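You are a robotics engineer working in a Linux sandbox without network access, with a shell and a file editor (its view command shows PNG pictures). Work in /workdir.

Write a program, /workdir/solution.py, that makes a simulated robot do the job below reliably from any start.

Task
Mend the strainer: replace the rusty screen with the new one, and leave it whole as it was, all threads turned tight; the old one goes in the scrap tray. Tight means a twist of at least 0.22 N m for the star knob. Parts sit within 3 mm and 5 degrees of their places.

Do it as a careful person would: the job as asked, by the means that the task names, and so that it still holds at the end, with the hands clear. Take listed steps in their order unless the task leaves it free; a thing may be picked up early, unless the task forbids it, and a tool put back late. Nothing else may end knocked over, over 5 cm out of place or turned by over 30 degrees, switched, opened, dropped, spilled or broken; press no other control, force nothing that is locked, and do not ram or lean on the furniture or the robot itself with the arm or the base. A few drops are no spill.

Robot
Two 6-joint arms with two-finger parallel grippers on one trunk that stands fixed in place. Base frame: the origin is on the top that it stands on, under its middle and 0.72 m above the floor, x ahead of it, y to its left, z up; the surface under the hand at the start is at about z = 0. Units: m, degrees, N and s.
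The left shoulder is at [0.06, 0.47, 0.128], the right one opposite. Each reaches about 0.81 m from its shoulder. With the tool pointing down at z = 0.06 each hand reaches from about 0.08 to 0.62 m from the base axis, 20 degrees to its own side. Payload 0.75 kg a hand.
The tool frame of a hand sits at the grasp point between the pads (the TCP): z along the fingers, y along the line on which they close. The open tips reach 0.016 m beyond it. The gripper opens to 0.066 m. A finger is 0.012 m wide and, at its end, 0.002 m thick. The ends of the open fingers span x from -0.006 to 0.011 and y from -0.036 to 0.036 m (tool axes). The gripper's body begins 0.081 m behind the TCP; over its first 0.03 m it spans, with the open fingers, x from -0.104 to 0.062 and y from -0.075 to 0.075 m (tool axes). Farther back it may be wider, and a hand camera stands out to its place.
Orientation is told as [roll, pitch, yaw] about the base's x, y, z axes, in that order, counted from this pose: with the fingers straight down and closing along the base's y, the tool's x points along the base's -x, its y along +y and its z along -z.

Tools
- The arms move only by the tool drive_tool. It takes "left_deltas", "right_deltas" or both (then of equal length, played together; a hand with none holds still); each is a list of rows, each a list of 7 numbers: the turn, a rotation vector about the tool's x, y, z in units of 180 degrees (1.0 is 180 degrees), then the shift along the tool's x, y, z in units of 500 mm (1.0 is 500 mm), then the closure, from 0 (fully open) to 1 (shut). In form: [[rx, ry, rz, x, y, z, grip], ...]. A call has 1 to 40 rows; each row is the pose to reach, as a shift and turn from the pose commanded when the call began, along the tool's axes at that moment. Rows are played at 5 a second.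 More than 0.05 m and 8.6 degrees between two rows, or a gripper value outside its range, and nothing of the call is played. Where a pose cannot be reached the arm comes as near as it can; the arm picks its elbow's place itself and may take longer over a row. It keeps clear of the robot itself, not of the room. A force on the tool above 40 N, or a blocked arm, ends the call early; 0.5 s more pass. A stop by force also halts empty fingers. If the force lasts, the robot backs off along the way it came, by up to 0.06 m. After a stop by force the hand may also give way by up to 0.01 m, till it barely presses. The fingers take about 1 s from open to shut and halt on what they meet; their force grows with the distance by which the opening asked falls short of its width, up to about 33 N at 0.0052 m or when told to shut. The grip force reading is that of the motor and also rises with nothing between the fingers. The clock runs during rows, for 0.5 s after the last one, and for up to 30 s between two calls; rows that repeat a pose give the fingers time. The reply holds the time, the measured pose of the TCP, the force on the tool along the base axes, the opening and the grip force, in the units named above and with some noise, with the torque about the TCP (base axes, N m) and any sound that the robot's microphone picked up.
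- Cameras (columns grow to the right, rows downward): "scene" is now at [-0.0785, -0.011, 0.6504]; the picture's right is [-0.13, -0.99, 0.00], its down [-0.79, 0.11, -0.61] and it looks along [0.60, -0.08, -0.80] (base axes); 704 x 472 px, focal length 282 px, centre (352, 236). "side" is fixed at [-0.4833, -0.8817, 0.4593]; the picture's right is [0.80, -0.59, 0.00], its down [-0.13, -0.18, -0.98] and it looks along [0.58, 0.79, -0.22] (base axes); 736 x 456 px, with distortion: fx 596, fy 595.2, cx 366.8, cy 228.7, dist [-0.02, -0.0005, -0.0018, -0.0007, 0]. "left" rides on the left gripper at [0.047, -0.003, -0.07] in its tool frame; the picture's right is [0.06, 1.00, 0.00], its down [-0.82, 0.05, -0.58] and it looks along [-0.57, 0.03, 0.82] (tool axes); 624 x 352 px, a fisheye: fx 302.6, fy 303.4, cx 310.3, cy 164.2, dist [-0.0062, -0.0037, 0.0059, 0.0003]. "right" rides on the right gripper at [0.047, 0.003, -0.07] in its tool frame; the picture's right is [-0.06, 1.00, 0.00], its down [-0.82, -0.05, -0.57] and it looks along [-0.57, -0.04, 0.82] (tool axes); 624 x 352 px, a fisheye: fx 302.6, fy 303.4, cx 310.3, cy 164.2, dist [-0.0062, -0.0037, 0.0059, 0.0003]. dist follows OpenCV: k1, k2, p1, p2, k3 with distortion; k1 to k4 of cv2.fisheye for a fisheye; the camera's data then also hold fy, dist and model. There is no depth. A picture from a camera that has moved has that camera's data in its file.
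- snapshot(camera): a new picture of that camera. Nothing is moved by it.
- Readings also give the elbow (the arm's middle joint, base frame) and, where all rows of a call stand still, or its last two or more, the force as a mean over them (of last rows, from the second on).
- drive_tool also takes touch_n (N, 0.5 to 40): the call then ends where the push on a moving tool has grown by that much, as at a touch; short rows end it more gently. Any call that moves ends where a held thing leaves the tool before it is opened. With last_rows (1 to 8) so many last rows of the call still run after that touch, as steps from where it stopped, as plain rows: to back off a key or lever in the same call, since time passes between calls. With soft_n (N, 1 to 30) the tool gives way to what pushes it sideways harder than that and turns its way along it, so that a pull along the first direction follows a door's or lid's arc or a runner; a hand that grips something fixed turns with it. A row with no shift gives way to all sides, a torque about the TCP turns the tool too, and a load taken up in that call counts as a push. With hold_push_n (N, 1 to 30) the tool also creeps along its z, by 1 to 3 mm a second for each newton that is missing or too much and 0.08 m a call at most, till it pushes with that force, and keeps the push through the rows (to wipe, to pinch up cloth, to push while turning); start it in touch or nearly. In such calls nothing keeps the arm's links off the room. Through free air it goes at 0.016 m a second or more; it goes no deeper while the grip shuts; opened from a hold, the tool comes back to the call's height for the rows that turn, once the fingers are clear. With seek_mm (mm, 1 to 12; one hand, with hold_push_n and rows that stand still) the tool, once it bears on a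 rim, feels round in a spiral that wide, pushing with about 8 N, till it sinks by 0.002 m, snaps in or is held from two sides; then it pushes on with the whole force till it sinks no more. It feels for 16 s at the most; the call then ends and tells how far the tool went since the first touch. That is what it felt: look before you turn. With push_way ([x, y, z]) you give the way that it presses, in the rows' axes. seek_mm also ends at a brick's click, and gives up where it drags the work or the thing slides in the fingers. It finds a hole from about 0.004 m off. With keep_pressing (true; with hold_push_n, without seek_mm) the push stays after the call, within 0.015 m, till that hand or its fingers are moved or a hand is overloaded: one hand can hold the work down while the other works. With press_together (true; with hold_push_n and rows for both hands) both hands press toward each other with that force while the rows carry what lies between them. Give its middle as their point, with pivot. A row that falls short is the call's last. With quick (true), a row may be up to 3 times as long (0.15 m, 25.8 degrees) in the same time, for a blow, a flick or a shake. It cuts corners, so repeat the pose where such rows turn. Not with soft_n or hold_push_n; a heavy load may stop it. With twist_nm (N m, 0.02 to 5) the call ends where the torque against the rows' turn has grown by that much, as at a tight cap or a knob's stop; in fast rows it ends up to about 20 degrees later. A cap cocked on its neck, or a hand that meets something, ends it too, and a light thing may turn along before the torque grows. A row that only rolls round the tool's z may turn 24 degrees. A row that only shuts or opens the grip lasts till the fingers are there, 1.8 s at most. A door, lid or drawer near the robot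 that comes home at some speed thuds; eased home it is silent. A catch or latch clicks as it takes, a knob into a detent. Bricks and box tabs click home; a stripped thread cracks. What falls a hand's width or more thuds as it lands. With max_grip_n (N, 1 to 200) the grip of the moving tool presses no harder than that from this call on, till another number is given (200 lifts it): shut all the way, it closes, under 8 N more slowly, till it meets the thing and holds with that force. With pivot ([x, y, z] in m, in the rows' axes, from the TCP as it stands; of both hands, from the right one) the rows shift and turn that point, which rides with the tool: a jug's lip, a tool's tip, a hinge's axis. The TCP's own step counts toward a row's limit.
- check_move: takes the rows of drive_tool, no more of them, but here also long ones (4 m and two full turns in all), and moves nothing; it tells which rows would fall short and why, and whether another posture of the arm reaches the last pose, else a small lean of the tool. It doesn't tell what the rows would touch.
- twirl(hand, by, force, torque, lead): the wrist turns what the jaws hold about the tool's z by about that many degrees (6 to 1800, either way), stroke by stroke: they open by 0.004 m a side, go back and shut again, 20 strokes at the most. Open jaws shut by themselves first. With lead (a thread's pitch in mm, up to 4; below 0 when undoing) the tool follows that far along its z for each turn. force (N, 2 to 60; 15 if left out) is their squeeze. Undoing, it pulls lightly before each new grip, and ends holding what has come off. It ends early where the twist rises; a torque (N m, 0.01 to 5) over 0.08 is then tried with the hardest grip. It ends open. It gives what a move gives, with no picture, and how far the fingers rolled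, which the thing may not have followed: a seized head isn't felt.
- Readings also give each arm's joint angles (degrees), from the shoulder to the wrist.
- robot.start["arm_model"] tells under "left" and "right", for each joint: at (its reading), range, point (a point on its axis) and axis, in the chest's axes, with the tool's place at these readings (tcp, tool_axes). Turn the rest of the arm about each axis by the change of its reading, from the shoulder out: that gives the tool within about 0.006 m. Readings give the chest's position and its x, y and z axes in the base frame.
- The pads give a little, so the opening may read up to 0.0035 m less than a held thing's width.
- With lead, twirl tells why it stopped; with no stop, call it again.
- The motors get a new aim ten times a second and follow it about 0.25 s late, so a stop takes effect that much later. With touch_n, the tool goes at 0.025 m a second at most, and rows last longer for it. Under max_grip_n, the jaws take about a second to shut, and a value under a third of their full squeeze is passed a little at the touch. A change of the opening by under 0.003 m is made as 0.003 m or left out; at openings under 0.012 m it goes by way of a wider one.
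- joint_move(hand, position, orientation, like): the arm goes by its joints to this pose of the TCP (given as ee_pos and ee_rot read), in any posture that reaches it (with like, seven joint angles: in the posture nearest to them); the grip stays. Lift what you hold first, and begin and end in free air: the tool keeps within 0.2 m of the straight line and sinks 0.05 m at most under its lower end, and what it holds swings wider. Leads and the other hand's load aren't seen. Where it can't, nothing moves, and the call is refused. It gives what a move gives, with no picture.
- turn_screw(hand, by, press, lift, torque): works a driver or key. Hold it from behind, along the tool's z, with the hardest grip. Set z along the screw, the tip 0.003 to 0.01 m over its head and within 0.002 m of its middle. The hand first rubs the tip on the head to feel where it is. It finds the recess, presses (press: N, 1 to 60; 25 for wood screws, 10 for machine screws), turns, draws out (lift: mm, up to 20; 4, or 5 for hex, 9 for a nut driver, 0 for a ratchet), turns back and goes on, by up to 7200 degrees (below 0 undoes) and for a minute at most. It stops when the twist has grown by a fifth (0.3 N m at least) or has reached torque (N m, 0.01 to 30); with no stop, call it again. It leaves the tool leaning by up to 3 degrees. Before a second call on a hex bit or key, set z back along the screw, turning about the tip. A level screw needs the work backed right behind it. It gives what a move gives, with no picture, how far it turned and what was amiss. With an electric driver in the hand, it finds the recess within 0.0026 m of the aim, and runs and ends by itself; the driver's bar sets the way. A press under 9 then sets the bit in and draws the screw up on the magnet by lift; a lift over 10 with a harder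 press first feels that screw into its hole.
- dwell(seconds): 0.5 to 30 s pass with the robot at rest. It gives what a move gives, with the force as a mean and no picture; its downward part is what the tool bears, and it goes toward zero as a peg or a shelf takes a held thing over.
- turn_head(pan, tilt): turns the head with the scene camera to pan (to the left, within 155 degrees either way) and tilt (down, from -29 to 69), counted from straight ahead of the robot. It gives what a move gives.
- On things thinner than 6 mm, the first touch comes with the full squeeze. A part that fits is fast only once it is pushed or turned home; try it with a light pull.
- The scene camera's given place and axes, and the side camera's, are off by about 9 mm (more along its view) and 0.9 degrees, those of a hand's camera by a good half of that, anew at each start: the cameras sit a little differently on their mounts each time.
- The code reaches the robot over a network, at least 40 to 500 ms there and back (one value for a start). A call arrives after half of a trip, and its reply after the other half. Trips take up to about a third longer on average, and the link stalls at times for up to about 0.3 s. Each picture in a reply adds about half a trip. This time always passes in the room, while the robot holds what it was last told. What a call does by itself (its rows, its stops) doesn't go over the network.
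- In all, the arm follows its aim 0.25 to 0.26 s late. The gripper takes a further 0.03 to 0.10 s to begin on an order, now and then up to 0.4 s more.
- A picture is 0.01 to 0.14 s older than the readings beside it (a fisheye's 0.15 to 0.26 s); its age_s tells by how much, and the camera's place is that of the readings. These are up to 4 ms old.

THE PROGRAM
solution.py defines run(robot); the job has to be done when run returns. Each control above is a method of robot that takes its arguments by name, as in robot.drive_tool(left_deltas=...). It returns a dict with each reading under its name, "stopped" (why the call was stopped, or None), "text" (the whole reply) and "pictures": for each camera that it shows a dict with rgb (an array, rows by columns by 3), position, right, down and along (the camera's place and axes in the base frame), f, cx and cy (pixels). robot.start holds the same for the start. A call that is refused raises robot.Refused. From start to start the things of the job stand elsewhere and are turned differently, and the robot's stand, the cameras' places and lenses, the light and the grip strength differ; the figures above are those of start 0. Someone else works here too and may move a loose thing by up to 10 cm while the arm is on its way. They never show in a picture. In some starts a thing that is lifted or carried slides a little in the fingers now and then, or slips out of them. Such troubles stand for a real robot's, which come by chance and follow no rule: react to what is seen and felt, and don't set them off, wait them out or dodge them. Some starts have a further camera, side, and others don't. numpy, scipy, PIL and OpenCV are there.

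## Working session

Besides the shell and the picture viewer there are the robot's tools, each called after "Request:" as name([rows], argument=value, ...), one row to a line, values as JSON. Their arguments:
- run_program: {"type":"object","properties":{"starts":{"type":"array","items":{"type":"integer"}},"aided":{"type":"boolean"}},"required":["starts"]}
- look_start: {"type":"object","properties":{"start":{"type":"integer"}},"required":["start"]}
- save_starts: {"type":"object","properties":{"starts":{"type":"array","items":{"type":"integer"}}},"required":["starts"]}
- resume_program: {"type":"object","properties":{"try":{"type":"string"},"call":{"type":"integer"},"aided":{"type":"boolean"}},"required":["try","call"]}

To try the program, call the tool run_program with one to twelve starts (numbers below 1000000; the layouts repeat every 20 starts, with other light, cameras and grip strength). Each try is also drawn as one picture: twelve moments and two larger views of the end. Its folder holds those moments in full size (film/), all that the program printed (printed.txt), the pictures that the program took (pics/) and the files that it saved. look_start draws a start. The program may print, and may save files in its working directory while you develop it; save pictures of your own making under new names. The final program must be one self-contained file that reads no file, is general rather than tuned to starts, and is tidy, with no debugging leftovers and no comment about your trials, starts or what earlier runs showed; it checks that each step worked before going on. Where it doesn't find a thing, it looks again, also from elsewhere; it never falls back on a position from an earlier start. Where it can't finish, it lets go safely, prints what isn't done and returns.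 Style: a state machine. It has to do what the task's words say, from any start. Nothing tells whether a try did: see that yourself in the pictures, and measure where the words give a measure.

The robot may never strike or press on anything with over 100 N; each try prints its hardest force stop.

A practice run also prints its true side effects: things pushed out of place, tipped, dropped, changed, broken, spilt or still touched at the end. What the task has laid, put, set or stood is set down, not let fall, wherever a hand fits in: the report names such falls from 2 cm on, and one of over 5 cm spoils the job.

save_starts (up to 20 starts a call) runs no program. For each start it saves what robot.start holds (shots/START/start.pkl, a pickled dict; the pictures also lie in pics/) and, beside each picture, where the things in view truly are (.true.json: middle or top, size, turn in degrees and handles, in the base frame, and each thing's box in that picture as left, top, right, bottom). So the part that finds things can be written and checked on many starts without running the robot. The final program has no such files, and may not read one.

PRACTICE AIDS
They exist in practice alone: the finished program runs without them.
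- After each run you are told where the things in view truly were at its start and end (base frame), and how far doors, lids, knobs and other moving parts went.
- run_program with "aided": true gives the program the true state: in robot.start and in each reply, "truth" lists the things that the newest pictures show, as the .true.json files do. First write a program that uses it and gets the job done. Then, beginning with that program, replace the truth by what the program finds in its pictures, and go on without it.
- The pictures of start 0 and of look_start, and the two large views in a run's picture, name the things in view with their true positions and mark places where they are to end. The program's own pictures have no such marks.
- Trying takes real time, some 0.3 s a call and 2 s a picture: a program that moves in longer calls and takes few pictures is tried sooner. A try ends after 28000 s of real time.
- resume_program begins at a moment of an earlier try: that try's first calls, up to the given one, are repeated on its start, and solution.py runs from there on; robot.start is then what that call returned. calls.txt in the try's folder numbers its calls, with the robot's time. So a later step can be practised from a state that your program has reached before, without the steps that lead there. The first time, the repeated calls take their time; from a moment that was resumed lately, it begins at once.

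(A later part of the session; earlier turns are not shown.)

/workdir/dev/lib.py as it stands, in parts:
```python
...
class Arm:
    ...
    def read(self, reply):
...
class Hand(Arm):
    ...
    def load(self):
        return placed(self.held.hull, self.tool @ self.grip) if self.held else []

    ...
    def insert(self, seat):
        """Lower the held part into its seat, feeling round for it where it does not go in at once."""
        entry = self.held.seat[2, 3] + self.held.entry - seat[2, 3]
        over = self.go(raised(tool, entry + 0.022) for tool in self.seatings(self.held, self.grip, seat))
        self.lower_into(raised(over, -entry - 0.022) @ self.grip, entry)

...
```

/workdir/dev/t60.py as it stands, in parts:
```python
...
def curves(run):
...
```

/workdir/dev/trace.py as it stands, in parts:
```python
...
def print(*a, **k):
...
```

```bash
cd /workdir && cat src/e_arm.py && cat src/c_parts.py
```

```text
# ---------------------------------------------------------------- the arms

OPEN_WIDTH = 0.066
JOINTS = [0, 1, 3, 4, 5, 6]
EASY_JOINTS = np.radians([(-75, -100, 20, -110, 20, -170), (150, 68, 156, 110, 120, 170)])
DEAD_BAND = np.radians([0.14, 1.1, 0.3, 0.08, 0.2, 0.15])
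MOST_SAG = np.radians(4)
RUN_UP = np.radians([0.2, 0.6, 0.6, 0.3, 0.5, 0.3])


class Trouble(Exception):
    """A step has not worked."""


def camera_pose(picture):
    return from_axes([picture["right"], picture["down"], picture["along"]], picture["position"])


class Chain:
    """The kinematics of one arm, as its readings tell them."""

    def __init__(self, start, side):
        model, chest = start["arm_model"][side], from_axes(start["chest axes"], start["chest position"])
        self.zero, self.limits = (np.radians(np.array(model[key])[JOINTS]) for key in ("at", "range"))
        axes = np.array(model["axis"])[JOINTS] @ chest[:3, :3].T
        self.axes, self.pivots = axes / norm(axes, axis=1, keepdims=True), apply(chest, model["point"])[JOINTS]
        self.home = chest @ from_axes(model["tool_axes"], model["tcp"])

    def forward(self, joints):
        """The tool's pose, and the place and axis of each joint."""
        where, pivots, axes = EYE, np.zeros((6, 3)), np.zeros((6, 3))
        for i, rotation in enumerate(Rotation.from_rotvec(self.axes * (joints - self.zero)[:, None]).as_matrix()):
            pivots[i], axes[i] = apply(where, self.pivots[i]), where[:3, :3] @ self.axes[i]
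            where = where @ pose(rotation, self.pivots[i] - rotation @ self.pivots[i])
        return where @ self.home, pivots, axes

    def allows(self, joints):
        return ((joints > self.limits[:, 0] + 0.03) & (joints < self.limits[:, 1] - 0.03)).all()

    def inverse(self, target, joints):
        """The joints that reach a pose, starting from the given ones, or None."""
        for _ in range(30):
            where, pivots, axes = self.forward(joints)
            error = np.r_[target[:3, 3] - where[:3, 3],
                          Rotation.from_matrix(target[:3, :3] @ where[:3, :3].T).as_rotvec()]
            if np.abs(error).max() < 1e-5:
                return joints
            slopes = np.vstack([np.cross(axes, where[:3, 3] - pivots).T, axes.T])
            step = np.linalg.solve(slopes.T @ slopes + 1e-6 * np.eye(6), slopes.T @ error)
            joints = joints + step * min(1.0, 0.4 / np.abs(step).max())
        return None


class Arm:
    """One arm, moved in the strainer's frame.

    Its true pose differs from its readings by joint offsets, the place of its base and the mount of its
    camera. These are fitted to every picture that it takes of the strainer.
    """

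    SPREAD = np.r_[np.radians([1, 1, 1.5, 3, 3, 3]), sigmas([0.2, 0.2, 2], [15, 15, 4]), sigmas(0.5, 6)]

    def __init__(self, robot, side):
        self.robot, self.side, self.chain = robot, side, Chain(robot.start, side)
        self.base_guess, self.errors, self.nudge, self.sightings = EYE, np.zeros(18), EYE, []
        self.closure, self.mount_fit = 0.0, None
        self.finger_pictures = [robot.start["pictures"][side]["rgb"].max(2)]
        self.read(robot.start)
        self.command, self.sag = self.read_pose, np.zeros(6)
        self.told_mount = inv(self.read_pose) @ camera_pose(robot.start["pictures"][side])

    def read(self, reply):
        self.reply, self.width = reply, reply[f"{self.side}_width"]
        self.force, self.twist = reply[f"{self.side}_ft_force"], reply[f"{self.side}_torque"][2]
        rotation = Rotation.from_euler("xyz", reply[f"{self.side}_ee_rot"], degrees=True).as_matrix()
        self.read_pose = pose(rotation @ POINTING_DOWN, reply[f"{self.side}_ee_pos"])
        self.joints = np.radians(np.array(reply[f"{self.side}_joint angles"])[JOINTS])
        self.take_pose(self.read_pose)
        return reply

    def take_pose(self, read_pose):
        joints = self.chain.inverse(read_pose, self.joints)
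        self.joints = self.joints if joints is None else joints

    # -- calibration

    def base(self, errors):
        return self.base_guess @ from_vector(errors[6:12])

    def model_tool(self, joints, errors):
        return self.base(errors) @ self.chain.forward(joints + errors[:6])[0]

    def model_mount(self, errors):
        return self.told_mount @ from_vector(errors[12:])

    @property
    def tool(self):
        return self.nudge @ self.model_tool(self.joints, self.errors)

    @property
    def mount(self):
        return self.model_mount(self.errors)

    def joints_for(self, target, seed):
        joints = self.chain.inverse(inv(self.nudge @ self.base(self.errors)) @ target, seed + self.errors[:6])
        return None if joints is None else joints - self.errors[:6]

    def posture(self, target):
        """The joints for a pose anywhere in reach, with the elbow and the wrist off their ends, or None."""
        joints = self.joints_for(target, self.joints)
        if joints is not None and joints[4] < 0:
            joints = self.joints_for(target, joints * [1, 1, 1, 1, -1, 1] + [0, 0, 0, np.pi, 0, np.pi])
        if joints is None:
            return None
        joints = wrap(joints, 2 * np.pi)
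        return joints if (np.clip(joints, *EASY_JOINTS) == joints).all() else None

    def calibrate(self):
        def whitener(fit, noise):
            covariance = inv(fit.information + 1e-3 * np.eye(6)) * 4 + np.diag(noise ** 2)
            return np.linalg.cholesky(inv(covariance)).T

        seen = [(joints, inv(fit.where), whitener(fit, sigmas(0.05, 0.25))) for joints, fit in self.sightings[-24:]]
        mounted = whitener(self.mount_fit, sigmas(0.02, 0.05))

        def misfit(step):
            errors = self.errors + step
            mount = self.model_mount(errors)
            return np.concatenate([errors / self.SPREAD, mounted @ to_vector(inv(self.mount_fit.where) @ mount)] + [
                white @ to_vector(back @ self.model_tool(joints, errors) @ mount) for joints, back, white in seen])

        for _ in range(3 if len(seen) < 4 else 1):
            residuals, slopes = jacobian(misfit, 18)
            self.errors = self.errors - np.linalg.lstsq(slopes, residuals, rcond=None)[0]

    def picture(self):
        picture = self.robot.snapshot(camera=self.side)["pictures"][self.side]
        self.take_pose(camera_pose(picture) @ inv(self.told_mount))
        if len(self.finger_pictures) < 5 and abs(self.width - OPEN_WIDTH) < MM:
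            self.finger_pictures.append(picture["rgb"].max(2))
            brightest = np.dstack([np.max(self.finger_pictures, axis=0)] * 3)
            self.mount_fit = fit_mount(View({**picture, "rgb": brightest}, EYE), self.width, self.told_mount)
            self.calibrate()
        view = View(picture, self.tool @ self.mount)
        view.block_fingers(self.tool, self.width)
        return view

    def sight(self, view, target, scene):
        """Correct the arm's pose by the strainer in a view. False where too little of it is seen."""
        expected = view.camera
        if len(self.sightings) < 2:
            aim_roughly(view, target + scene, [0, 0, 0.04], 64)
            fit = fit_camera(view, target, scene, sigmas(4, 15), (16, 12, 12, 8, 8, 6, 4, 3, 2, 2), expected)
        else:
            fit = fit_camera(view, target, scene, sigmas(1, 3), (8, 5, 3, 2, 2))
        if fit.agreeing < 30 or fit.share < 0.6:
            view.camera = expected
            return False
        self.sightings.append((self.joints, fit))
        self.calibrate()
        modelled = self.model_tool(self.joints, self.errors) @ self.mount
        stiffness = np.diag(1 / sigmas(0.15, 0.6) ** 2)
        step = np.linalg.solve(fit.information + stiffness, fit.information @ to_vector(inv(modelled) @ fit.where))
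        view.camera = modelled @ from_vector(step)
        self.nudge = view.camera @ inv(modelled)
        return True

    # -- motion

    def plan(self, targets, stride):
        """The joints along straight lines through the targets."""
        path, here = [self.joints], self.tool
        for target in targets:
            change = to_vector(inv(here) @ target)
            count = int(np.ceil(max(norm(change[3:]) / stride, np.degrees(norm(change[:3])) / 7, 1e-6)))
            for i in range(1, count + 1):
                joints = self.joints_for(between(here, target, i / count), path[-1])
                if joints is None or not self.chain.allows(joints):
                    raise Trouble(f"the {self.side} arm cannot reach")
                path.append(joints)
            here = target
        return path[1:]

    def drive(self, poses, **options):
        """Command these poses in turn, given as the readings tell them."""
        rows, previous = [], self.command
        for wanted in poses:
            change = to_vector(inv(previous) @ wanted)
            rolls = norm(np.delete(change, 2)) < 1e-6
            count = int(max(norm(change[3:]) / 0.045, np.degrees(norm(change[:3])) / (23 if rolls else 8.3))) + 1
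            rows += [between(previous, wanted, i / count) for i in range(1, count + 1)]
            previous = wanted
        for first in range(0, len(rows), 40):
            deltas = [[*map(float, to_vector(inv(self.command) @ row) / np.repeat([np.pi, 0.5], 3)), self.closure]
                      for row in rows[first:first + 40]]
            self.read(self.robot.drive_tool(**{f"{self.side}_deltas": deltas}, **options))
            if self.reply["stopped"]:
                self.command = self.read_pose
                return False
            if "out of reach" in self.reply["text"]:
                self.command_anew()
                return False
            self.command = rows[first:first + 40][-1]
        return True

    def command_anew(self):
        """Command the pose in which the arm is, since rows count from an unknown one once it has fallen short."""
        self.command = self.chain.forward(self.joints + self.sag)[0]
        angles = Rotation.from_matrix(self.command[:3, :3] @ POINTING_DOWN).as_euler("xyz", degrees=True)
        self.read(self.robot.joint_move(hand=self.side, position=self.command[:3, 3].tolist(),
                                        orientation=angles.tolist(), like=self.reply[f"{self.side}_joint angles"]))

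    @property
    def commanded(self):
        joints = self.chain.inverse(self.command, self.joints)
        return self.joints + self.sag if joints is None else joints

    def play(self, path, **options):
        return self.drive([self.chain.forward(joints)[0] for joints in path], **options)

    def follow(self, path, **options):
        """Run through joint positions, leading each joint by its friction."""
        rows, previous = [], self.joints
        lead = np.clip((self.commanded - self.joints - self.sag) / DEAD_BAND, -1, 1)
        for joints in path:
            lead = np.clip(lead + (joints - previous) / np.radians(0.06), -1, 1)
            rows.append(joints + self.sag + lead * DEAD_BAND)
            previous = joints
        return self.play(rows + rows[-1:], **options)

    def halt(self):
        return Trouble(f"the {self.side} arm was halted: {self.reply['stopped'] or 'it can go no farther'}")

    def travel(self, path):
        """Run through free air, and learn how far each joint hangs off its command."""
        if not self.follow(path):
            raise self.halt()
        shortfall = np.clip(path[-1] - self.joints, -DEAD_BAND - 0.005, DEAD_BAND + 0.005)
        self.sag = np.clip(self.sag + 0.5 * shortfall, -MOST_SAG, MOST_SAG)

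    def move(self, *targets, stride=0.03):
        self.travel(self.plan(targets, stride))

    def off(self, target, point=EYE):
        """How far a point that rides with the tool is from where the target pose has it."""
        return (self.tool @ point - target @ point)[:3, 3]

    def settle(self, target, within, point=EYE, tries=12):
        """Come to rest on a pose in free air. Every joint backs off and arrives from the same side each time."""
        goal, lower = self.plan([target, raised(target, -MM)], 0.03)[-2:]
        way = np.where(lower - goal < -2e-4, -1.0, 1.0)
        aim, back = goal + self.sag + way * DEAD_BAND, way * (2 * DEAD_BAND + RUN_UP)
        ease = way * DEAD_BAND * [1, 0, 0, 1, 0, 1]
        for attempt in range(tries):
            if not self.play([aim - share * back for share in (1, 1, 0.3, 0.15, 0.05, 0, 0)] + [aim - ease]):
                raise self.halt()
            off = self.off(target, point)
            if norm(off[:2]) < within * (1 + attempt / tries) and abs(off[2]) < 2 * MM:
                break
            aim = aim + (goal - self.joints) * (0.9 if attempt < 2 else 0.5)
        if norm(off) > 5 * MM:
            raise Trouble(f"the {self.side} hand does not get to its place")
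        self.sag = aim - goal - way * DEAD_BAND

    def nudge_by(self, steps, **options):
        """Shift and turn the command along the tool's own axes."""
        return self.drive([self.command @ step for step in steps], **options)

    def set_opening(self, width):
        """Open or shut the fingers, and wait until they are there or squeeze something."""
        self.closure = float(np.clip(1 - width / OPEN_WIDTH, 0, 1))
        for _ in range(4):
            before = self.width
            self.nudge_by([EYE] * (2 if width else 4))
            squeezing = self.reply[f"{self.side}_gripper_force"] > 20 or abs(self.width - before) < 0.3 * MM
            if abs(self.width - width) < 2 * MM or (width == 0 and squeezing):
                return
        if abs(self.width - width) > 8 * MM:
            raise Trouble(f"the {self.side} fingers do not open")
# ---------------------------------------------------------------- the strainer and its parts

STUD_Y = 0.056


def strainer_body():
    solids = [Prism(rectangle(44.2, 58.9), 0.5, 10.3, BLUE), Tube(25, 10, 45, BLUE, density=4),
              Tube(39.7, 44.7, 62.4, BLUE, bore=34, density=72), Tube(35, 44.7, 55, BLUE, density=4),
              Tube(31.5, 55, 56.5, VAGUE, density=4)]
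    for side in (turn("z", 0), turn("z", 180)):
        pipe = side @ shift(z=0.0302) @ turn("x", -90)
        solids += [Prism(hexagon(7.15), 10.3, 13.9, GREY, side @ shift(x, 0.048), 4) for x in (-0.0338, 0.0338)]
        solids += [Tube(18.15, 20, 62, BLUE, pipe), Tube(13.5, 62, 112, GREY, pipe),
                   Prism(hexagon(20.85), 85.15, 104.6, WARM, pipe, 4),
                   Prism(rectangle(10.9, 67, 36), 43, 54.8, BLUE, side),
                   Tube(8.5, 54.8, 121, VAGUE, side @ shift(y=STUD_Y), density=4)]
    return solids


def star_knob():
    lobes = [Tube(5.1, 8, 23, DARK, turn("z", angle) @ shift(0.0128), density=12) for angle in range(0, 360, 60)]
    return lobes + [Tube(15, 8, 23, DARK, density=24), Tube(6.35, 22, 23.05, WARM, density=20),
                    Tube(10, 0.05, 9, DARK, density=16), Tube(4.1, 0, 1, BLACK, density=16)]


def bar_holes(z):
    return [Tube(4.6, z - 0.05, z + 0.05, DARK, shift(y=y), density=20) for y in (-STUD_Y, STUD_Y)]


def robot_foot():
    """The head's pole and the bases of the arms, in the base frame."""
    solids = [Tube(50, 0, 52, VAGUE, density=12), Tube(38, 50, 105, VAGUE, density=12),
              Tube(20, 0, 520, VAGUE, shift(z=0.1) @ turn("y", -17), density=12)]
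    for shoulder in (shift(0.06, -0.47), shift(0.06, 0.47)):
        solids += [Tube(115, 0, 25, VAGUE, shoulder, density=12), Tube(75, 0, 180, VAGUE, shoulder, density=12),
                   Prism(rectangle(100, 55), 0, 85, VAGUE, shoulder @ shift(-0.1), 20)]
    return solids


def palm_points():
    """Points on the edges and the front faces of the gripper's body and camera, in the tool frame."""
    blocks = [(30, 75, 0, -81), (83, 35, -21, -81), (25, 25, 50, -58)]
    solids = [Prism(rectangle(x, y), -125, z, VAGUE, shift(middle * MM), 20) for x, y, middle, z in blocks]
    faces = [lattice(np.linspace(middle - x, middle + x, x // 5), np.linspace(-y, y, y // 5), [z]) * MM
             for x, y, middle, z in blocks]
    return np.vstack([edge_samples(placed(solids + [Tube(45, -230, -125, VAGUE, density=12)]), np.ones(3))[0]] + faces)


BODY = strainer_body()
KNOB_RING = [Tube(6.35, 10, 23.1, WARM), Tube(12, 0, 23.05, GREY, density=4)]
KNOB = star_knob()
KNOB_HULL = [Tube(10.5, 0, 8, VAGUE, density=12), Tube(17, 8, 22.9, VAGUE, density=12)]
BAR = [Prism([(12.5, 68), (9, 72), (-9, 72), (-12.5, 68), (-12.5, -68), (-9, -72), (9, -72), (12.5, -68)],
             13.9, 14, METAL), *bar_holes(14)]
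BAR_ON_EDGE = [Prism(rectangle(0.1, 70), 0, 14, METAL, shift(0.0124)), Prism(rectangle(12.3, 69.9), 0.01, 13.99, GREY),
               *bar_holes(0), *bar_holes(14)]
BAR_HULL = [Prism(rectangle(12.7, 72.2), 0, 14.2, VAGUE, spacing=12)]
COVER = [Tube(31.9, 9, 10, WARM, density=48), Tube(30.2, 0, 9, WARM, density=48),
         Tube(23.2, 10, 35.3, WARM, density=40), Tube(21.9, 35, 37, WARM, density=40)]
COVER_HULL = [Tube(32.2, 0, 10.3, VAGUE, density=16), Tube(23.5, 10, 37, VAGUE, density=12)]
NEW_SCREEN = [Tube(17.7, 66.9, 67, BRIGHT, bore=15.5, density=48), Tube(17.6, 0, 66.9, GREY, bore=15.6, density=4),
              Tube(15.6, 25, 66.9, DARK, bore=15.5, density=4)]
NEW_SCREEN_LYING = [Tube(17.6, 0, 67, METAL)]
NEW_SCREEN_UPSIDE_DOWN = [Tube(16.6, 0, 0.1, BRIGHT, density=48), Tube(17.5, 1, 67, GREY, density=4)]
RUSTY_SCREEN = [Tube(17.6, 66.9, 67, WARM, bore=15.5), Tube(17.5, 0, 66.9, RUST)]
RUSTY_SCREEN_FALLEN = [Tube(17.5, 0, 67, RUST)]
SCREEN_HULL = [Tube(17.8, 0, 67, VAGUE, density=12)]
TRAY = [Prism(rectangle(65, 75), 0, 30, WARM, spacing=10)]
TRAY_HULL = [Prism(rectangle(x, y + 1, y - 7), 0, 31, VAGUE, turn("z", yaw), 20)
             for x, y, yaw in ((66, 75, 0), (76, 65, 90), (66, 75, 180), (76, 65, 270))]
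TRAY_FLOOR = 0.004
LEAFLET = [Prism([(-96.5, 0), (-96, 0), (55.5, 265), (55, 265)], -210, 210, BRIGHT, turn("x", 90), 12)]
LEAFLET_HULL = [Prism([(-96.5, 0), (96.5, 0), (55, 265)], -210, 210, VAGUE, turn("x", 90), 12)]
TABLE_STARTS = -0.04
ROBOT_FOOT = robot_foot()
PALM = palm_points()


def hand_points(width):
    """Points on the outside of the gripper, in the tool frame."""
    sections = [[(x, y, z) for x in xs for y in (0, thickness)] for xs, thickness, z in (
        ((-2, 9), 2.5, 16), ((-12, 16), 18, -18), ((-27, 28), 42, -58))]
    finger = np.vstack([np.linspace(a, b, 4).reshape(-1, 3) for a, b in zip(sections, sections[1:])]) * MM
    return np.vstack([PALM] + [(finger + [0, width / 2, 0]) * [1, side, 1] for side in (-1, 1)])


def finger_edges(width):
    """Points on the fingers' outline in the tool frame, with directions that keep the finger on one side."""
    pieces = []
    for side in (-1, 1):
        near, far, root, corner, back = (np.array([x, side * (width / 2 / MM + y), z]) * MM for x, y, z in (
            (4.87, 0, 16), (-1.19, 0, 16), (-15.51, 3.92, -25), (8.68, 2.08, 16), (13.99, 13.2, -10)))
        for a, b, count in ((back, corner, 16), (near, far, 8), (far, root, 24)):
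            points, directions = line(a + (b - a) / 10, b - (b - a) / 10, count)
            pieces.append((points, directions * side))
    return joined(pieces)
```

```bash
cd /workdir && cat dev/t60.py dev/probe.py dev/e21.py dev/e22.py dev/trace.py; ls runs | tail -40
```

```text
import re,glob,sys,numpy as np
def curves(run):
    L=[l for l in open(f'runs/{run}/trace.txt')]; out=[]; cur=[]; strokes=[]
    for l in L:
        m=re.search(r'twist (-?[\d.]+) yaw (-?[\d.]+)',l)
        if 'sweep' in l: hi=float(re.findall(r'-?[\d.]+',l.split('sweep')[1])[1]); cur=[]
        if m: cur.append((float(m[1]),float(m[2]),'stopped' in l))
        if 'tighten' in l:
            t=[float(x) for x in re.findall(r'(-?\d+\.?\d*)\)?[,\]]',l.split('[')[1])][len(out) if len(out)<2 else 1]
            i=max([k for k,c in enumerate(cur) if c[2]] or [0])
            out.append((t,[(round(t+(hi-c[1])%360),c[0]) for c in cur[i+1:]]))
    return out
if __name__=='__main__':
  for run in sorted(glob.glob('runs/045*'))+sorted(glob.glob('runs/042*')):
    run=run[5:]; s=''
    for t,c in curves(run)[:2]:
        a=np.array(c); p=np.polyfit(a[:,0],a[:,1],1); s+='   zero@%.0f end@%.0f slope %.3f'%((.05-p[1])/p[0],a[-1,0],p[0])
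    print(run,s)
def zs(h):
    r = h.robot.snapshot(camera=h.side)
    return [(t['name'][:5], t['centre'][1:], t['yaw'], t['tilt']) for n in ('star knob', 'clamp bar') for t in truth(r, n) if 'centre' in t]
def probe(h, tag, degrees, limit, step=2.5):
    """degrees > 0 tightens"""
    y0, out = heading(h.tool), []
    for i in range(int(abs(degrees) / step)):
        if abs(h.commanded[5]) > np.radians(170): out.append('WRIST'); break
        h.nudge_by([turn('z', np.copysign(step, degrees))] * 3); out.append('%.0f:%.2f' % (wrap(y0 - heading(h.tool)), h.twist))
        if abs(h.twist) > limit: break
    _print(tag, ' '.join(out), '\n    ', zs(h))
def hold(job, knob, mid=0.5):
    knob.place = knob.on_thread; job.locate(knob); h = job.hand
    low, high = h.sweep(knob.grasp_on_thread(0)[:3, 3]); flat = heading(knob.place) + 90
    yaw = flat + round((low + mid * (high - low) - flat) / 60) * 60
    knob.place = knob.on_thread @ turn('z', yaw - 90)
    h.reach_for(knob, knob.grasp_on_thread(yaw)); h.squeeze(knob); return h
def free(h):
    h.set_opening(0.05); h.rise(0.05)
REPLAY = ('042_start200', 305)
class Jump(BaseException): pass
def _screw(s, k): raise Jump()
Job.screw_on = _screw
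_whole = _run
def run_down(job, knob, to):
    hand, yaw, low, high = job.start_thread(knob)
    while knob.turns < to - 1:
        hand.centre_on(knob.grasp_on_thread(yaw)); hand.squeeze(knob)
        stroke = min((yaw - low - 20) // 60 * 60, to - knob.turns)
        hand.nudge_by(rolled(-stroke, 16)); knob.turns += stroke
        _print(knob.name[:5], knob.turns, hand.twist, end='; ')
        if knob.turns < to - 1: hand.wind_back(stroke)
    _print(zs(hand)); free(hand); knob.place = knob.on_thread
def step(job, knob, degrees, limit):
    h = hold(job, knob); y = heading(h.tool); probe(h, '%s from %.0f' % (knob.name[:5], knob.turns), degrees, limit)
    knob.turns += wrap(y - heading(h.tool)); free(h)
def _run(robot):
    try: _whole(robot)
    except Jump: pass
    job = _job['job']; L, R = job.bench.knobs
    run_down(job, L, 2040); run_down(job, R, 2100)
    for k, d in ((L, 80), (R, 35), (L, 30), (R, 25), (L, 25), (R, 20)): step(job, k, d, 0.75)
POSES = []
def gauge(job, tag, part=None):
    h, b = job.hand, job.bench; c = part or b.cover; views = []
    h.set_opening(OPEN_WIDTH)
    if not POSES:
        for yaw in (0, 180, 50, 230, 130, 310):
            for tilt in (-28, -15):
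                t = h.ranked([above((0, 0, .08), yaw) @ turn('y', tilt) @ shift(.045, 0, -.085)], least_room=.015)
                if t: POSES.append(t[0]); break
        _print('poses', [(round(heading(t)), round(lean(t))) for t in POSES]); del POSES[4:]
    for t in POSES:
        h.go([t], .015); v = h.look()
        fit_camera(v, placed(BODY), b.surroundings(), sigmas(1, 3), (3, 2, 2)); views.append(v)
    f = fit_part(views, c.solids_in(c.seat), c.seat, b.scene(c), sigmas([3, 3, .01], 3), (4, 3, 2, 2, 2))
    _print(len(h.robot.log) - 1, tag, ((f.where - c.seat)[:3, 3] * 1e3).round(2), 'tilt', np.degrees(f.where[:2, 2]).round(2), f.agreeing, round(f.share, 2), tr(h.reply, 'strainer cover'))
    return f.where
def grip_cover(job):
    c = job.bench.cover; h = job.hand; c.place, c.seated = c.seat, True
    h.reach_for(c, h.grasps(c, c.seat)[0]); h.squeeze(c); return h, c
def drop(h, c):
    h.held = None; h.set_opening(c.opening); h.rise(.04); c.place, c.seated = c.seat, True

VARIANT = {294: 'grip', 61: 'grip', 237: 'lift3', 143: 'centred', 176: 'centred', 130: 'right first', 81: 'turn45', 114: 'turn8', 232: 'wiggle', 257: 'touch', 89: 'turn90'}
_steps_of = steps_of
def handle(job, v):
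    c = job.bench.cover; job.use(job.nearest_hands(c.seat)[0])
    if v == 'touch':
        h = job.hand; h.set_opening(0.004); t = h.go(h.ranked([above((0, 0, .125), y) for y in range(0, 360, 30)])); h.settle(t, MM)
        h.follow(h.plan([raised(t, -.016)], .003))
        for _ in range(8):
            h.nudge_by([shift(z=.002)] * 2)
            if h.force[2] > 25: break
        _print('force', h.force); h.rise(.04); return gauge(job, v)
    h, c = grip_cover(job)
    if v == 'lift3':
        t = h.tool; h.rise(.003, .002); h.follow(h.plan([raised(t, -.002)], .002))
    elif v != 'grip':
        h.lift(c); yaw = float(v[4:]) if v.startswith('turn') else 0
        h.lower_into(c.seat @ turn('z', yaw * np.sign(h.joints[5] or 1) * -1), c.entry)
        if v == 'wiggle':
            h.nudge_by([shift(z=.006)] * 2); h.nudge_by([turn('z', a) for a in (10, 20, 10, 0, -10, -20, -10, 0) * 2]); h.nudge_by([shift(z=-.006)] * 2)
    drop(h, c); w = gauge(job, v)
    for _ in range(5):
        if v != 'centred' or norm((w - c.seat)[:2, 3] - [.15 * MM, 0]) < .3 * MM: break
        h, c = grip_cover(job); h.lift(c); h.lower_into(c.seat, c.entry); drop(h, c); w = gauge(job, v)
def steps_of(job):
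    v = VARIANT[round(truth(job.robot.start, 'new screen')[0]['centre'][0] * 1000)]; _print('variant', v)
    S = _steps_of(job); S = S[:4] + [('handle', partial(handle, job, v))] + S[8:]
    if v == 'right first': S[-3], S[-2] = S[-2], S[-3]
    return S
# ---- dev trace
import sys, time, traceback
_job = {}
def _truth_of(h, part):
    names = {'cover': 'strainer cover'}.get(part.name, 'star knob' if 'knob' in part.name else part.name)
    for e in h.robot.log[::-1][:10]:
        t = [x for x in truth(e[2], names) if 'centre' in x] if 'truth' in e[2] else []
        if t and 'c' in _job: return [((np.array(x['centre']) - _job['c']) * 1000).round().astype(int).tolist() + [x['yaw'], x['tilt']] for x in t]
def P(r, *a):
    if r.live: print(len(r.log) - 1, 't%d' % _job.get('clock', 0), *a, file=_job['f'], flush=True)
def wrap_m(cls, name, fn):
    old = getattr(cls, name); static = isinstance(cls.__dict__[name], staticmethod)
    def g(*a, **k):
        out = old(*a, **k); fn(out, *a, **k); return out
    setattr(cls, name, staticmethod(g) if static else g)
def mm(x): return None if x is None else (np.asarray(x) * 1000).round(1)
def pz(w): return None if w is None else f'{mm(w[:3, 3])} h{heading(w):.1f} l{lean(w):.1f}'
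class Late(BaseException): pass
LIMIT = 2800
def _read(out, s, reply):
    _job['clock'] = reply.get('clock', 0)
    if _job['clock'] > LIMIT: raise Late()
wrap_m(Arm, 'read', _read)
wrap_m(Arm, 'settle', lambda o, s, t, w, p=EYE, **k: P(s.robot, 'settle', mm(s.off(t, p)), np.degrees(s.sag).round(1)))
wrap_m(Hand, 'try_to_go', lambda o, s, *a, **k: P(s.robot, s.side, 'go', pz(o), 'off', o is not None and mm(s.off(o)), 'w', s.width, np.degrees(s.joints).round()))
wrap_m(Bench, 'tray_floor', lambda o, s, *a: P(_job['r'], 'tray_floor', np.round(o, 3)))
wrap_m(Job, 'screw_on', lambda o, s, k: P(_job['r'], 'screwed', k.name))
wrap_m(Hand, 'tighten', lambda o, s, t: P(s.robot, 'tighten', o, t, [k.turns for k in s.bench.knobs]))
wrap_m(Hand, 'let_go', lambda o, s: P(s.robot, 'let go', pz(s.tool)))
wrap_m(Hand, 'sink', lambda o, s, t, *a: P(s.robot, 'sink', mm(s.off(t)), 'F', s.reply[s.side + '_ft_force']))
wrap_m(Hand, 'lift', lambda o, s, p: P(s.robot, 'lift', p.name, 'grip', pz(s.grip), 'w', s.width))
wrap_m(Hand, 'regauge', lambda o, s: P(s.robot, 'regauge', o, pz(s.grip), 'part', pz(s.tool @ s.grip), _truth_of(s, s.held)))
wrap_m(Hand, 'lower_into', lambda o, s, seat, e: P(s.robot, 'in seat', mm((s.tool @ s.grip - seat)[:3, 3]), 'F', s.reply[s.side + '_ft_force'], _truth_of(s, s.held)))
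wrap_m(Hand, 'sweep', lambda o, s, p: P(s.robot, 'sweep', np.round(o)))
wrap_m(Hand, 'tug', lambda o, s: P(s.robot, 'tug', o, pz(s.tool)))
wrap_m(Arm, 'nudge_by', lambda o, s, st, **k: ('twist_nm' in k or len(st) == 3) and P(s.robot, 'twist', s.twist, 'yaw %.1f' % heading(s.tool), mm(s.tool[:3, 3]), s.force, (s.reply['stopped'] or '')[:80], _truth_of(s, _job['job'].bench.knobs[0])))
_spot = Bench.spot
def spot(s, v, t, *a):
    _job['scores'] = []; o = _spot(s, v, t, *a)
    P(_job['r'], 'spot', t.name, [pz(x) for x in o], _job.get('scores'), _truth_of(_job['job'].hand, t)); return o
Bench.spot = spot
_track = Bench.track
def track(*a):
    _job['scores'] = []; return _track(*a)
Bench.track = track
wrap_m(Bench, 'track', lambda o, s, v, t: P(_job['r'], 'track', t.name, pz(o), _job.get('scores'), _job.get('fit'), _truth_of(_job['job'].hand, t)))
wrap_m(Bench, 'rate', lambda o, s, v, t, w: o[0] > .5 and P(_job['r'], '  rate', t.name, len(v), '%.2f' % o[0], mm(t.middle(o[1])), 'h%.0f l%.0f' % (heading(o[1]), lean(o[1]))))
wrap_m(Job, 'locate', lambda o, s, t, *a: P(_job['r'], 'located', t.name, mm(t.middle(t.place)), 'h%.0f l%.0f' % (heading(t.place), lean(t.place)), _truth_of(s.hand, t)))
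wrap_m(Job, 'find_leaflet', lambda o, s: P(_job['r'], 'leaflet', pz(s.bench.leaflet.place), _job.get('fit'), _job.get('scores', [0])[-1], _truth_of(s.hand, s.bench.leaflet)))
wrap_m(Hand, 'rough_grasps', lambda o, s, p: P(_job['r'], 'rough', s.side, len(o), o and (pz(o[0]), mm(s.room([s.posture(o[0])], p, width=p.opening)))))
wrap_m(Hand, 'detour', lambda o, s, *a: P(s.robot, 'detour', o and len(o)))
wrap_m(Arm, 'sight', lambda o, s, *a: P(s.robot, 'sight', o, _job.get('fit'), 'nudge', mm((s.nudge @ s.tool - s.tool)[:3, 3])))
wrap_m(Job, '__init__', lambda o, s, r: _job.update(job=s))
_search, _fit_pose, _run = search, fit_pose, run
def search(*a):
    o = _search(*a); _job.setdefault('scores', []).append(o and round(float(o[0][0]), 2)); return o
def fit_pose(*a):
    o = _fit_pose(*a); _job['fit'] = (o.agreeing, round(o.share, 2)); return o
_print = print
def print(*a, **k):
    if 'file' in k: return _print(*a, **k)
    if _job['r'].live:
        if not a[0].startswith('done'): _print(len(_job['r'].log) - 1, *a)
        P(_job['r'], '##', *a)
        if a[0].startswith('trouble'):
            if not isinstance(sys.exc_info()[1], Trouble): _print(traceback.format_exc()[-600:])
            dump_state(_job['job'], _job.get('step', 0), 'state_%d.pkl' % (len(_job['r'].log) - 1))
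    if a[0].startswith('done'): _job['step'] = _job.get('step', 0) + 1
_views = []
def _look(v, s):
    d = dict(v.__dict__); d.pop('image'); d.pop('rgb'); d['blocked'] = np.packbits(d['blocked'], axis=1)
    _views.append(dict(call=len(s.robot.log) - 1, view=d, side=s.side, tool=s.tool, base=s.bench.base, held=s.held and s.held.name, grip=s.grip,
                       things={t.name: (t.place, getattr(t, 'seated', False)) for t in s.bench.things}))
wrap_m(Hand, 'look', _look)
wrap_m(Bench, 'sits', lambda o, s, v, p: P(_job['r'], 'sits', p.name, o, _job.get('fit'), _truth_of(_job['job'].hand, p)))
REPLAY = (None, 0)
def run(robot):
    r = _job['r'] = Logged(robot, *REPLAY); _job['f'] = open('trace.txt', 'w'); t0 = time.time()
    t = truth(r.start, 'strainer cover')
    if t: _job['c'] = np.array(t[0]['centre']) * [1, 1, 0]
    try: _run(r)
    except Late: _print('LATE')
    except Exception: _print(traceback.format_exc()[-400:])
    finally:
        r.save(); pickle.dump(_views, open('views.pkl', 'wb')); _print('calls', len(r.log), 'clock', _job.get('clock'), 'real %d' % (time.time() - t0), 'cpu %d' % time.process_time())
038_start147
038_start148
039_start146
040_start148
041_start149
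042_start200
042_start201
042_start202
042_start203
042_start204
042_start205
042_start206
042_start207
042_start208
042_start209
042_start210
042_start211
043_start200
044_start200
045_start200
045_start201
045_start202
045_start203
045_start204
045_start205
045_start207
045_start209
046_start200
047_start200
048_start200
048_start201
048_start202
048_start203
048_start204
048_start205
048_start207
048_start208
048_start209
048_start210
048_start211
```

```bash
cd /workdir && python3 - <<'E'
import sys,glob,numpy as np
sys.path.insert(0,'dev')
from t60 import curves
for run in sorted(glob.glob('runs/048*')):
    r=run[5:]; s=''
    try:
        for t,c in curves(r)[:2]:
            a=np.array(c); p=np.polyfit(a[:,0],a[:,1],1); s+='   zero@%.0f end@%.0f slope %.3f'%((.05-p[1])/p[0],a[-1,0],p[0])
    except Exception as e: s+=str(e)
    print(r,open(run+'/printed.txt').read().split('\n')[0][:30],s)
E
cat runs/047_start200/printed.txt | cut -c1-900; ls runs/048_start200; cat runs/048_start200/*.txt | tail -5 | cut -c1-300
```

```text
048_start200 variant grip    zero@2156 end@2177 slope 0.023   zero@2066 end@2106 slope 0.011
048_start201 variant grip    zero@2185 end@2210 slope 0.018   zero@2068 end@2110 slope 0.012
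048_start202 variant lift3    zero@2157 end@2172 slope 0.029   zero@2070 end@2110 slope 0.011
048_start203 variant centred    zero@2152 end@2177 slope 0.019   zero@2073 end@2108 slope 0.014
048_start204 variant centred    zero@2160 end@2179 slope 0.028   zero@2043 end@2088 slope 0.010
048_start205 variant right first    zero@-174 end@-155 slope 0.023   zero@2426 end@2469 slope 0.011
048_start207 variant turn45    zero@2154 end@2179 slope 0.022   zero@2061 end@2105 slope 0.010
048_start208 variant wiggle    zero@2304 end@2331 slope 0.018   zero@2067 end@2111 slope 0.011
048_start209 variant turn8    zero@2157 end@2178 slope 0.025   zero@2062 end@2106 slope 0.010
048_start210 variant touch    zero@2155 end@2176 slope 0.023   zero@2309 end@2358 slope 0.009
048_start211 variant turn90    zero@2156 end@2174 slope 0.023   zero@2072 end@2114 slope 0.012
left  600.0 0.1; left  900.0 0.06; left  1200.0 0.07; left  1500.0 0.03; left  1800.0 0.06; left  2040.0 0.02; [('star ', [0.156, 0.119], 164.0, 0), ('star ', [0.318, 0.012], 150.0, 0), ('clamp', [0.099, 0.1], -90.0, 0)]
right 600.0 0.0; right 900.0 0.05; right 1200.0 0.06; right 1500.0 0.05; right 1800.0 0.05; right 2100.0 0.04; [('star ', [0.156, 0.119], 164.0, 0), ('star ', [0.044, 0.119], 98.0, 0), ('clamp', [0.099, 0.1], -90.0, 0)]
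left  from 2040 2:0.06 4:0.03 7:0.07 9:0.06 12:0.04 14:0.03 17:0.01 20:0.03 22:0.09 24:0.10 27:0.02 29:0.07 32:0.03 34:0.00 37:0.07 39:0.04 42:0.05 44:0.07 47:0.05 49:0.07 52:0.08 55:0.04 57:0.08 59:0.07 62:0.04 64:0.08 67:0.04 70:0.05 72:0.04 75:0.07 77:0.06 79:0.06 
     [('star ', [0.156, 0.119], 85.0, 0), ('star ', [0.044, 0.119], 98.0, 0), ('clamp', [0.099, 0.1], -90.0, 0)]
right from 2100 1:0.09 5:0.03 7:0.05 9:0.04 12:0.05 15:0.04 17:0.06 19:0.01 22:0.05 24:0.00 27:0.07 29:0.05 32:0.07 35:0.08 
     [('star ', [0.156, 0.119], 85.0, 0), ('star ', [0.044, 0.119], 63.0, 0), ('clamp', [0.099, 0.1], -90.0, 0)]
left  from 2119 2:0.08 4:0.06 7:0.06 9:0.03 12:0.03 15:0.03 17:0.08 19:0.12 22:0.11 24:0.19 26:0.19 29:0.31 
     [('star ', [0.156, 0.118], 56.0, 0), ('star ', [0.044, 0.119], 63.0, 0), ('clamp', [0.099, 0.1], -89.0, 0)]
right from 2135 2:0.14 4:0.12 7:0.12 9:0.15 12:0.18 14:0.23 16:0.29 19:0.25 21:0.36 24:0.30 
     [('star ', [0.156, 0.119], 56.0, 0), ('star ', [0.044, 0.119], 40.0, 0), ('clamp', [0.099, 0.1], -90.0, 0)]
left  from 2148 1:0.48 3:0.59 5:0.65 7:0.67 9:0.77 
     [('star ', [0.156, 0.119], 49.0, 0), ('star ', [0.044, 0.119], 39.0, 0), ('clamp', [0.099, 0.1], -90.0, 0)]
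right from 2158 1:0.43 3:0.43 6:0.46 8:0.46 10:0.56 12:0.64 15:0.65 17:0.69 
     [('star ', [0.156, 0.119], 49.0, 0), ('star ', [0.044, 0.119], 23.0, 0), ('clamp', [0.099, 0.1], -90.0, 0)]
calls 610 clock 1373.5 real 567 cpu 79
calls.txt
film
film.png
log.pkl
pics
printed.txt
solution.py
trace.txt
views.pkl
377 t900 tighten True 0.47 [2160, np.float64(1800.0)]
379 t904 screwed right star knob
379 t904 ## done: screw on the right star knob
380 t912 left go [ -6.7 262.3 330. ] h0.5 l180.0 off [-10.9   4.1   3.5] w 0.0499 [ 38. -33.  99.   0. 113.  37.]
380 t912 ## done: take the hands away
```

```bash
cd /workdir && cat runs/043_start200/printed.txt | cut -c1-700; echo; cat runs/044_start200/printed.txt | cut -c1-700; ls shots/0; ls shots/0/pics; python3 -c "
import json;print(json.dumps(json.load(open([f for f in __import__('glob').glob('shots/0/pics/*scene*true.json')][0])))[:3500])"
```

```text
[('star ', [0.156, 0.118], -90.0, 0), ('star ', [0.044, 0.118], -90.0, 0), ('clamp', [0.1, 0.1], -90.0, 0)]
R undo -1:-0.26 -4:-0.18 -7:-0.12 -9:-0.13 -12:-0.12 -14:-0.10 -17:-0.11 -19:-0.11 -22:-0.11 -24:-0.07 -27:-0.10 -29:-0.11 -32:-0.04 -34:-0.11 -37:-0.03 -39:-0.07 
     [('star ', [0.156, 0.118], -90.0, 0), ('star ', [0.044, 0.119], -51.0, 0), ('clamp', [0.1, 0.1], -90.0, 0)]
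R on 1:0.04 4:0.03 6:0.10 9:0.10 11:0.09 14:0.06 16:0.10 19:0.07 21:0.11 24:0.12 26:0.12 29:0.17 32:0.15 33:0.23 36:0.26 38:0.29 40:0.35 43:0.41 45:0.44 48:0.41 50:0.54 
     [('star ', [0.156, 0.118], -90.0, 0), ('star ', [0.044, 0.118], -100.0, 0), ('clamp', [0.1, 0.1], -90.0, 0)]
L undo -2:-0.07 -4:-0.12 -7:-0.08 -9:-0.08 -12:-0.10 -14:-0.12 -17:-0.05 -20:-0.03 -22:-0.07 -25:-0.06 -27:-0.02 -30:-0.04 -32:-0.05 -34:-0.02 -37:-0.04 -39:-0.08 
     [('star ', [0.156, 0.119], -49.0, 0), ('star ', [0.044, 0.119], -3.0, 0), ('clamp', [0.1, 0.1], -90.0, 0)]
L on (R loose) 2:0.07 5:0.05 7:0.07 9:0.06 12:0.05 14:0.03 16:0.08 20:0.03 22:0.07 24:0.03 27:0.06 30:0.03 32:0.05 35:0.05 37:0.05 39:0.05 42:0.04 44:0.05 47:0.02 50:0.07 52:0.02 54:0.06 57:0.07 59:0.01 62:0.05 64:0.02 67:0.10 69:0.10 72:0.07 74:0.10 76:0.20 79:0.18 81:0.21 84:0.24 85:0.32 88:0.38 90:0.45 92:0.54 
     [('star ', [0.156, 0.118], -98.0, 0), ('star ', [0.044, 0.119], -3.0, 0), ('clamp', [0.1, 0.1], -90.0, 0)]
R on (L tight) 2:0.07 5:0.07 7:0.05 10:0.05 12:0.03 15:0.09 17:0.06 20:0.05 22:0.08 25:0.05 27:0.07 30:0.09 32:0.06 35:0.06 37:0.07 40:0.07 42:0.02 45:0.06 47:0.05 50:0.05 52:0.03 55:0.01 57:0.05 60:0.10 62:0.07 65:0.15 67:0.10 70:0.08 72:0.12 75:0.14 77:0.17 79:0.16 82:0.17 84:0.25 86:0.32 89:0.33 91:0.38 93:0.47 96:0.48 97:0.58 100:0.66 
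     [('star ', [0.156, 0.118], -99.0, 0), ('star ', [0.044, 0.118], -103.0, 0), ('clamp', [0.1, 0.1], -90.0, 0)]
calls 202 clock 328.6 real 535 cpu 24

[('star ', [0.156, 0.118], 27.0, 0), ('star ', [0.044, 0.119], 69.0, 0), ('clamp', [0.099, 0.1], -91.0, 0)]
R more 2:0.50 5:0.55 7:0.53 WRIST 
     [('star ', [0.156, 0.118], 27.0, 0), ('star ', [0.044, 0.119], 63.0, 0), ('clamp', [0.099, 0.1], -91.0, 0)]
L undo -1:-0.39 -3:-0.53 -5:-0.64 -6:-0.76 -9:-0.73 -12:-0.72 -14:-0.73 -17:-0.69 -19:-0.64 -22:-0.66 -24:-0.74 -27:-0.69 -29:-0.65 -33:-0.39 -35:-0.57 -38:-0.44 -41:-0.21 -44:-0.12 -46:-0.15 -48:-0.26 -51:-0.29 -53:-0.32 -55:-0.41 -57:-0.58 
     [('star ', [0.156, 0.118], 37.0, 0), ('star ', [0.044, 0.119], 63.0, 0), ('clamp', [0.099, 0.1], -91.0, 0)]
[('star ', [0.156, 0.118], 38.0, 0), ('star ', [0.044, 0.119], 63.0, 0), ('clamp', [0.099, 0.1], -91.0, 0)]
R on (L loose) 1:0.44 3:0.47 5:0.45 8:0.50 10:0.51 
     [('star ', [0.156, 0.118], 38.0, 0), ('star ', [0.044, 0.119], 53.0, 0), ('clamp', [0.099, 0.1], -91.0, 0)]
L on (R tight) 1:0.41 2:0.60 4:0.82 7:0.80 9:0.87 11:0.90 14:0.85 16:0.98 
     [('star ', [0.156, 0.118], 33.0, 0), ('star ', [0.044, 0.119], 53.0, 0), ('clamp', [0.099, 0.1], -91.0, 0)]
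calls 559 clock 1285.3 real 276 cpu 74
pics
start.pkl
000_left.json
000_left.png
000_left.true.json
000_right.json
000_right.png
000_right.true.json
000_scene.json
000_scene.png
000_scene.true.json
000_side.json
000_side.png
000_side.true.json
{"time_s": 0.0, "things": [{"name": "new screen", "centre": [0.294, 0.133, 0.034], "size": [0.035, 0.035, 0.067], "yaw": -38.0, "tilt": 0, "foot_top_z": [0.0, 0.067], "box": [265, 263, 285, 289]}, {"name": "strainer cover", "centre": [0.2, 0.1, 0.075], "size": [0.064, 0.064, 0.037], "yaw": -90.0, "tilt": 0, "foot_top_z": [0.056, 0.093], "box": [271, 290, 301, 321]}, {"name": "clamp bar", "centre": [0.2, 0.1, 0.1], "size": [0.144, 0.025, 0.014], "yaw": -90.0, "tilt": 0, "foot_top_z": [0.093, 0.107], "box": [246, 290, 318, 310]}, {"name": "star knob", "centre": [0.2, 0.156, 0.118], "size": [0.037, 0.032, 0.023], "yaw": -90.0, "tilt": 0, "foot_top_z": [0.107, 0.13], "box": [242, 287, 262, 307]}, {"name": "star knob", "centre": [0.2, 0.044, 0.118], "size": [0.037, 0.032, 0.023], "yaw": -90.0, "tilt": 0, "foot_top_z": [0.107, 0.13], "box": [300, 281, 318, 301]}, {"name": "scrap tray", "top": [0.29, -0.125, 0.004], "size": [0.144, 0.124], "yaw": -90.0}, {"name": "scrap tray", "centre": [0.29, -0.125, 0.015], "size": [0.15, 0.13, 0.03], "yaw": -90.0, "tilt": 0, "foot_top_z": [0.0, 0.03], "box": [347, 244, 414, 298]}, {"name": "leaflet", "centre": [0.475, 0.19, 0.133], "size": [0.42, 0.193, 0.265], "yaw": -89.0, "tilt": 0, "foot_top_z": [0.0, 0.265], "box": [144, 132, 335, 266]}, {"name": "burner cap", "centre": [0.16, -0.26, 0.009], "size": [0.058, 0.058, 0.017], "yaw": -102.0, "tilt": 0, "foot_top_z": [0.0, 0.017], "box": [433, 300, 459, 326]}]}
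```

```bash
cd /workdir && cat dev/hook.py dev/e20.py | head -80; sed -n 1,140p src/f_bench.py | grep -n "class Knob" -A52; sed -n 168,174p runs/042_start200/calls.txt | cut -c1-150; sed -n 303,308p runs/042_start200/calls.txt | cut -c1-150
```

```text
# ---- dev hook
import pickle
np.set_printoptions(precision=2, suppress=True, linewidth=200)
class Logged:
    def __init__(s, robot, replay=None, upto=0):
        s._r = robot; s.Refused = robot.Refused
        s.old = pickle.load(open(f'/workdir/runs/{replay}/log.pkl', 'rb'))[:upto + 1] if replay else [('start', {}, robot.start)]
        s.start = s.old[0][2]; s.log = s.old[:1]
    @property
    def live(s): return len(s.log) >= len(s.old)
    def __getattr__(s, name):
        def f(**kw):
            if not s.live:
                e = s.old[len(s.log)]; assert e[0] == name, (len(s.log), e[0], name)
                s.log.append(e); return e[2]
            out = getattr(s._r, name)(**kw); s.log.append((name, kw, out)); return out
        return f
    def save(s): pickle.dump(s.log, open('log.pkl', 'wb'))
def show(a, tag='', more=''):
    if not a.robot.live: return
    l = a.reply; h = a.side; T = a.tool
    print(len(a.robot.log) - 1, tag, (T[:3, 3] * 1000).round(1), 'tilt', np.degrees(T[:2, 2]).round(1), 'yaw', round(heading(T), 1), 'F', l[h + '_ft_force'], 'Tz', l[h + '_torque'][2], 'w', l[h + '_width'], l['stopped'] or '', extra(l), more)
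def extra(reply):
    skip = ('left_', 'right_', 'chest', 'head', 'clock', 'left j', 'right j', 'stopped')
    return ' | '.join(x for x in reply['text'].split('\n') if not x.startswith(skip))
def truth(reply, name):
    return [t for t in reply.get('truth', {}).get('things', []) if t['name'] == name] if isinstance(reply.get('truth'), dict) else [t for t in reply.get('truth', []) if t['name'] == name]
def tr(reply, name): return [(t['centre'], t['yaw'], t['tilt']) for t in truth(reply, name) if 'centre' in t]
def roll(a, yaw, step=20, **kw):
    d = heading(a.tool) - yaw
    d = d if abs(d) > 1e-3 else 1e-3
    n = int(np.ceil(abs(d) / step))
    return a.nudge_by([turn('z', d * (i + 1) / n) for i in range(n)], **kw)
def experiment(job):
    gauge(job, 'untouched'); gauge(job, 'untouched')
    h, c = grip_cover(job); drop(h, c); gauge(job, 'gripped only')
    h, c = grip_cover(job); t = h.tool; h.rise(.003, .002); h.follow(h.plan([raised(t, -.002)], .002)); drop(h, c); gauge(job, 'lifted 3')
    h, c = grip_cover(job); h.lift(c); h.lower_into(c.seat, c.entry); drop(h, c); gauge(job, 'lifted out')
116:class Knob(Part):
117-    """A star knob. Its turns are counted in degrees from the thread's start."""
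118-
119-    PITCH, THREAD = 0.00125, 2160
120-
121-    def __init__(self, name, y):
122-        super().__init__(name, KNOB, KNOB_HULL, range(0, 60, 5), 0.35)
123-        self.fitted(shift(0, y, 0.107), 0.013, 0.0235, 0.031, 60)
124-        for rest, yaws in ((53, range(0, 360, 15)), (90, range(0, 360, 15)), (180, range(0, 60, 10))):
125-            self.may_lie(rest, KNOB, yaws)
126-        self.marks, self.turns, self.tight = KNOB_RING, self.THREAD, True
127-
128-    @property
129-    def on_thread(self):
130-        return raised(self.seat, self.PITCH * (self.THREAD - np.clip(self.turns, 0, self.THREAD)) / 360)
131-
132-    def grasp_on_thread(self, yaw):
133-        return above(apply(self.on_thread, [0, 0, self.grip_height]), yaw)
134-
135-
136-def clamp_bar():
137-    part = Part("clamp bar", BAR, BAR_HULL, range(0, 180, 5), 0.5)
138-    part.fitted(shift(z=0.093), 0.027, 0.019, 0.0246, 180, rights_itself=50)
139-    part.may_lie(90, BAR_ON_EDGE, range(0, 180, 5), roll=90)
140-    return part
168 395.4 s drive_tool
169 397.0 s drive_tool
170 398.9 s drive_tool
171 399.1 s snapshot
172 402.4 s drive_tool
173 405.8 s drive_tool
174 406.0 s snapshot
303 715.9 s drive_tool
304 717.9 s drive_tool
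305 718.1 s snapshot
306 719.9 s drive_tool
307 725.6 s drive_tool
308 725.8 s snapshot
```

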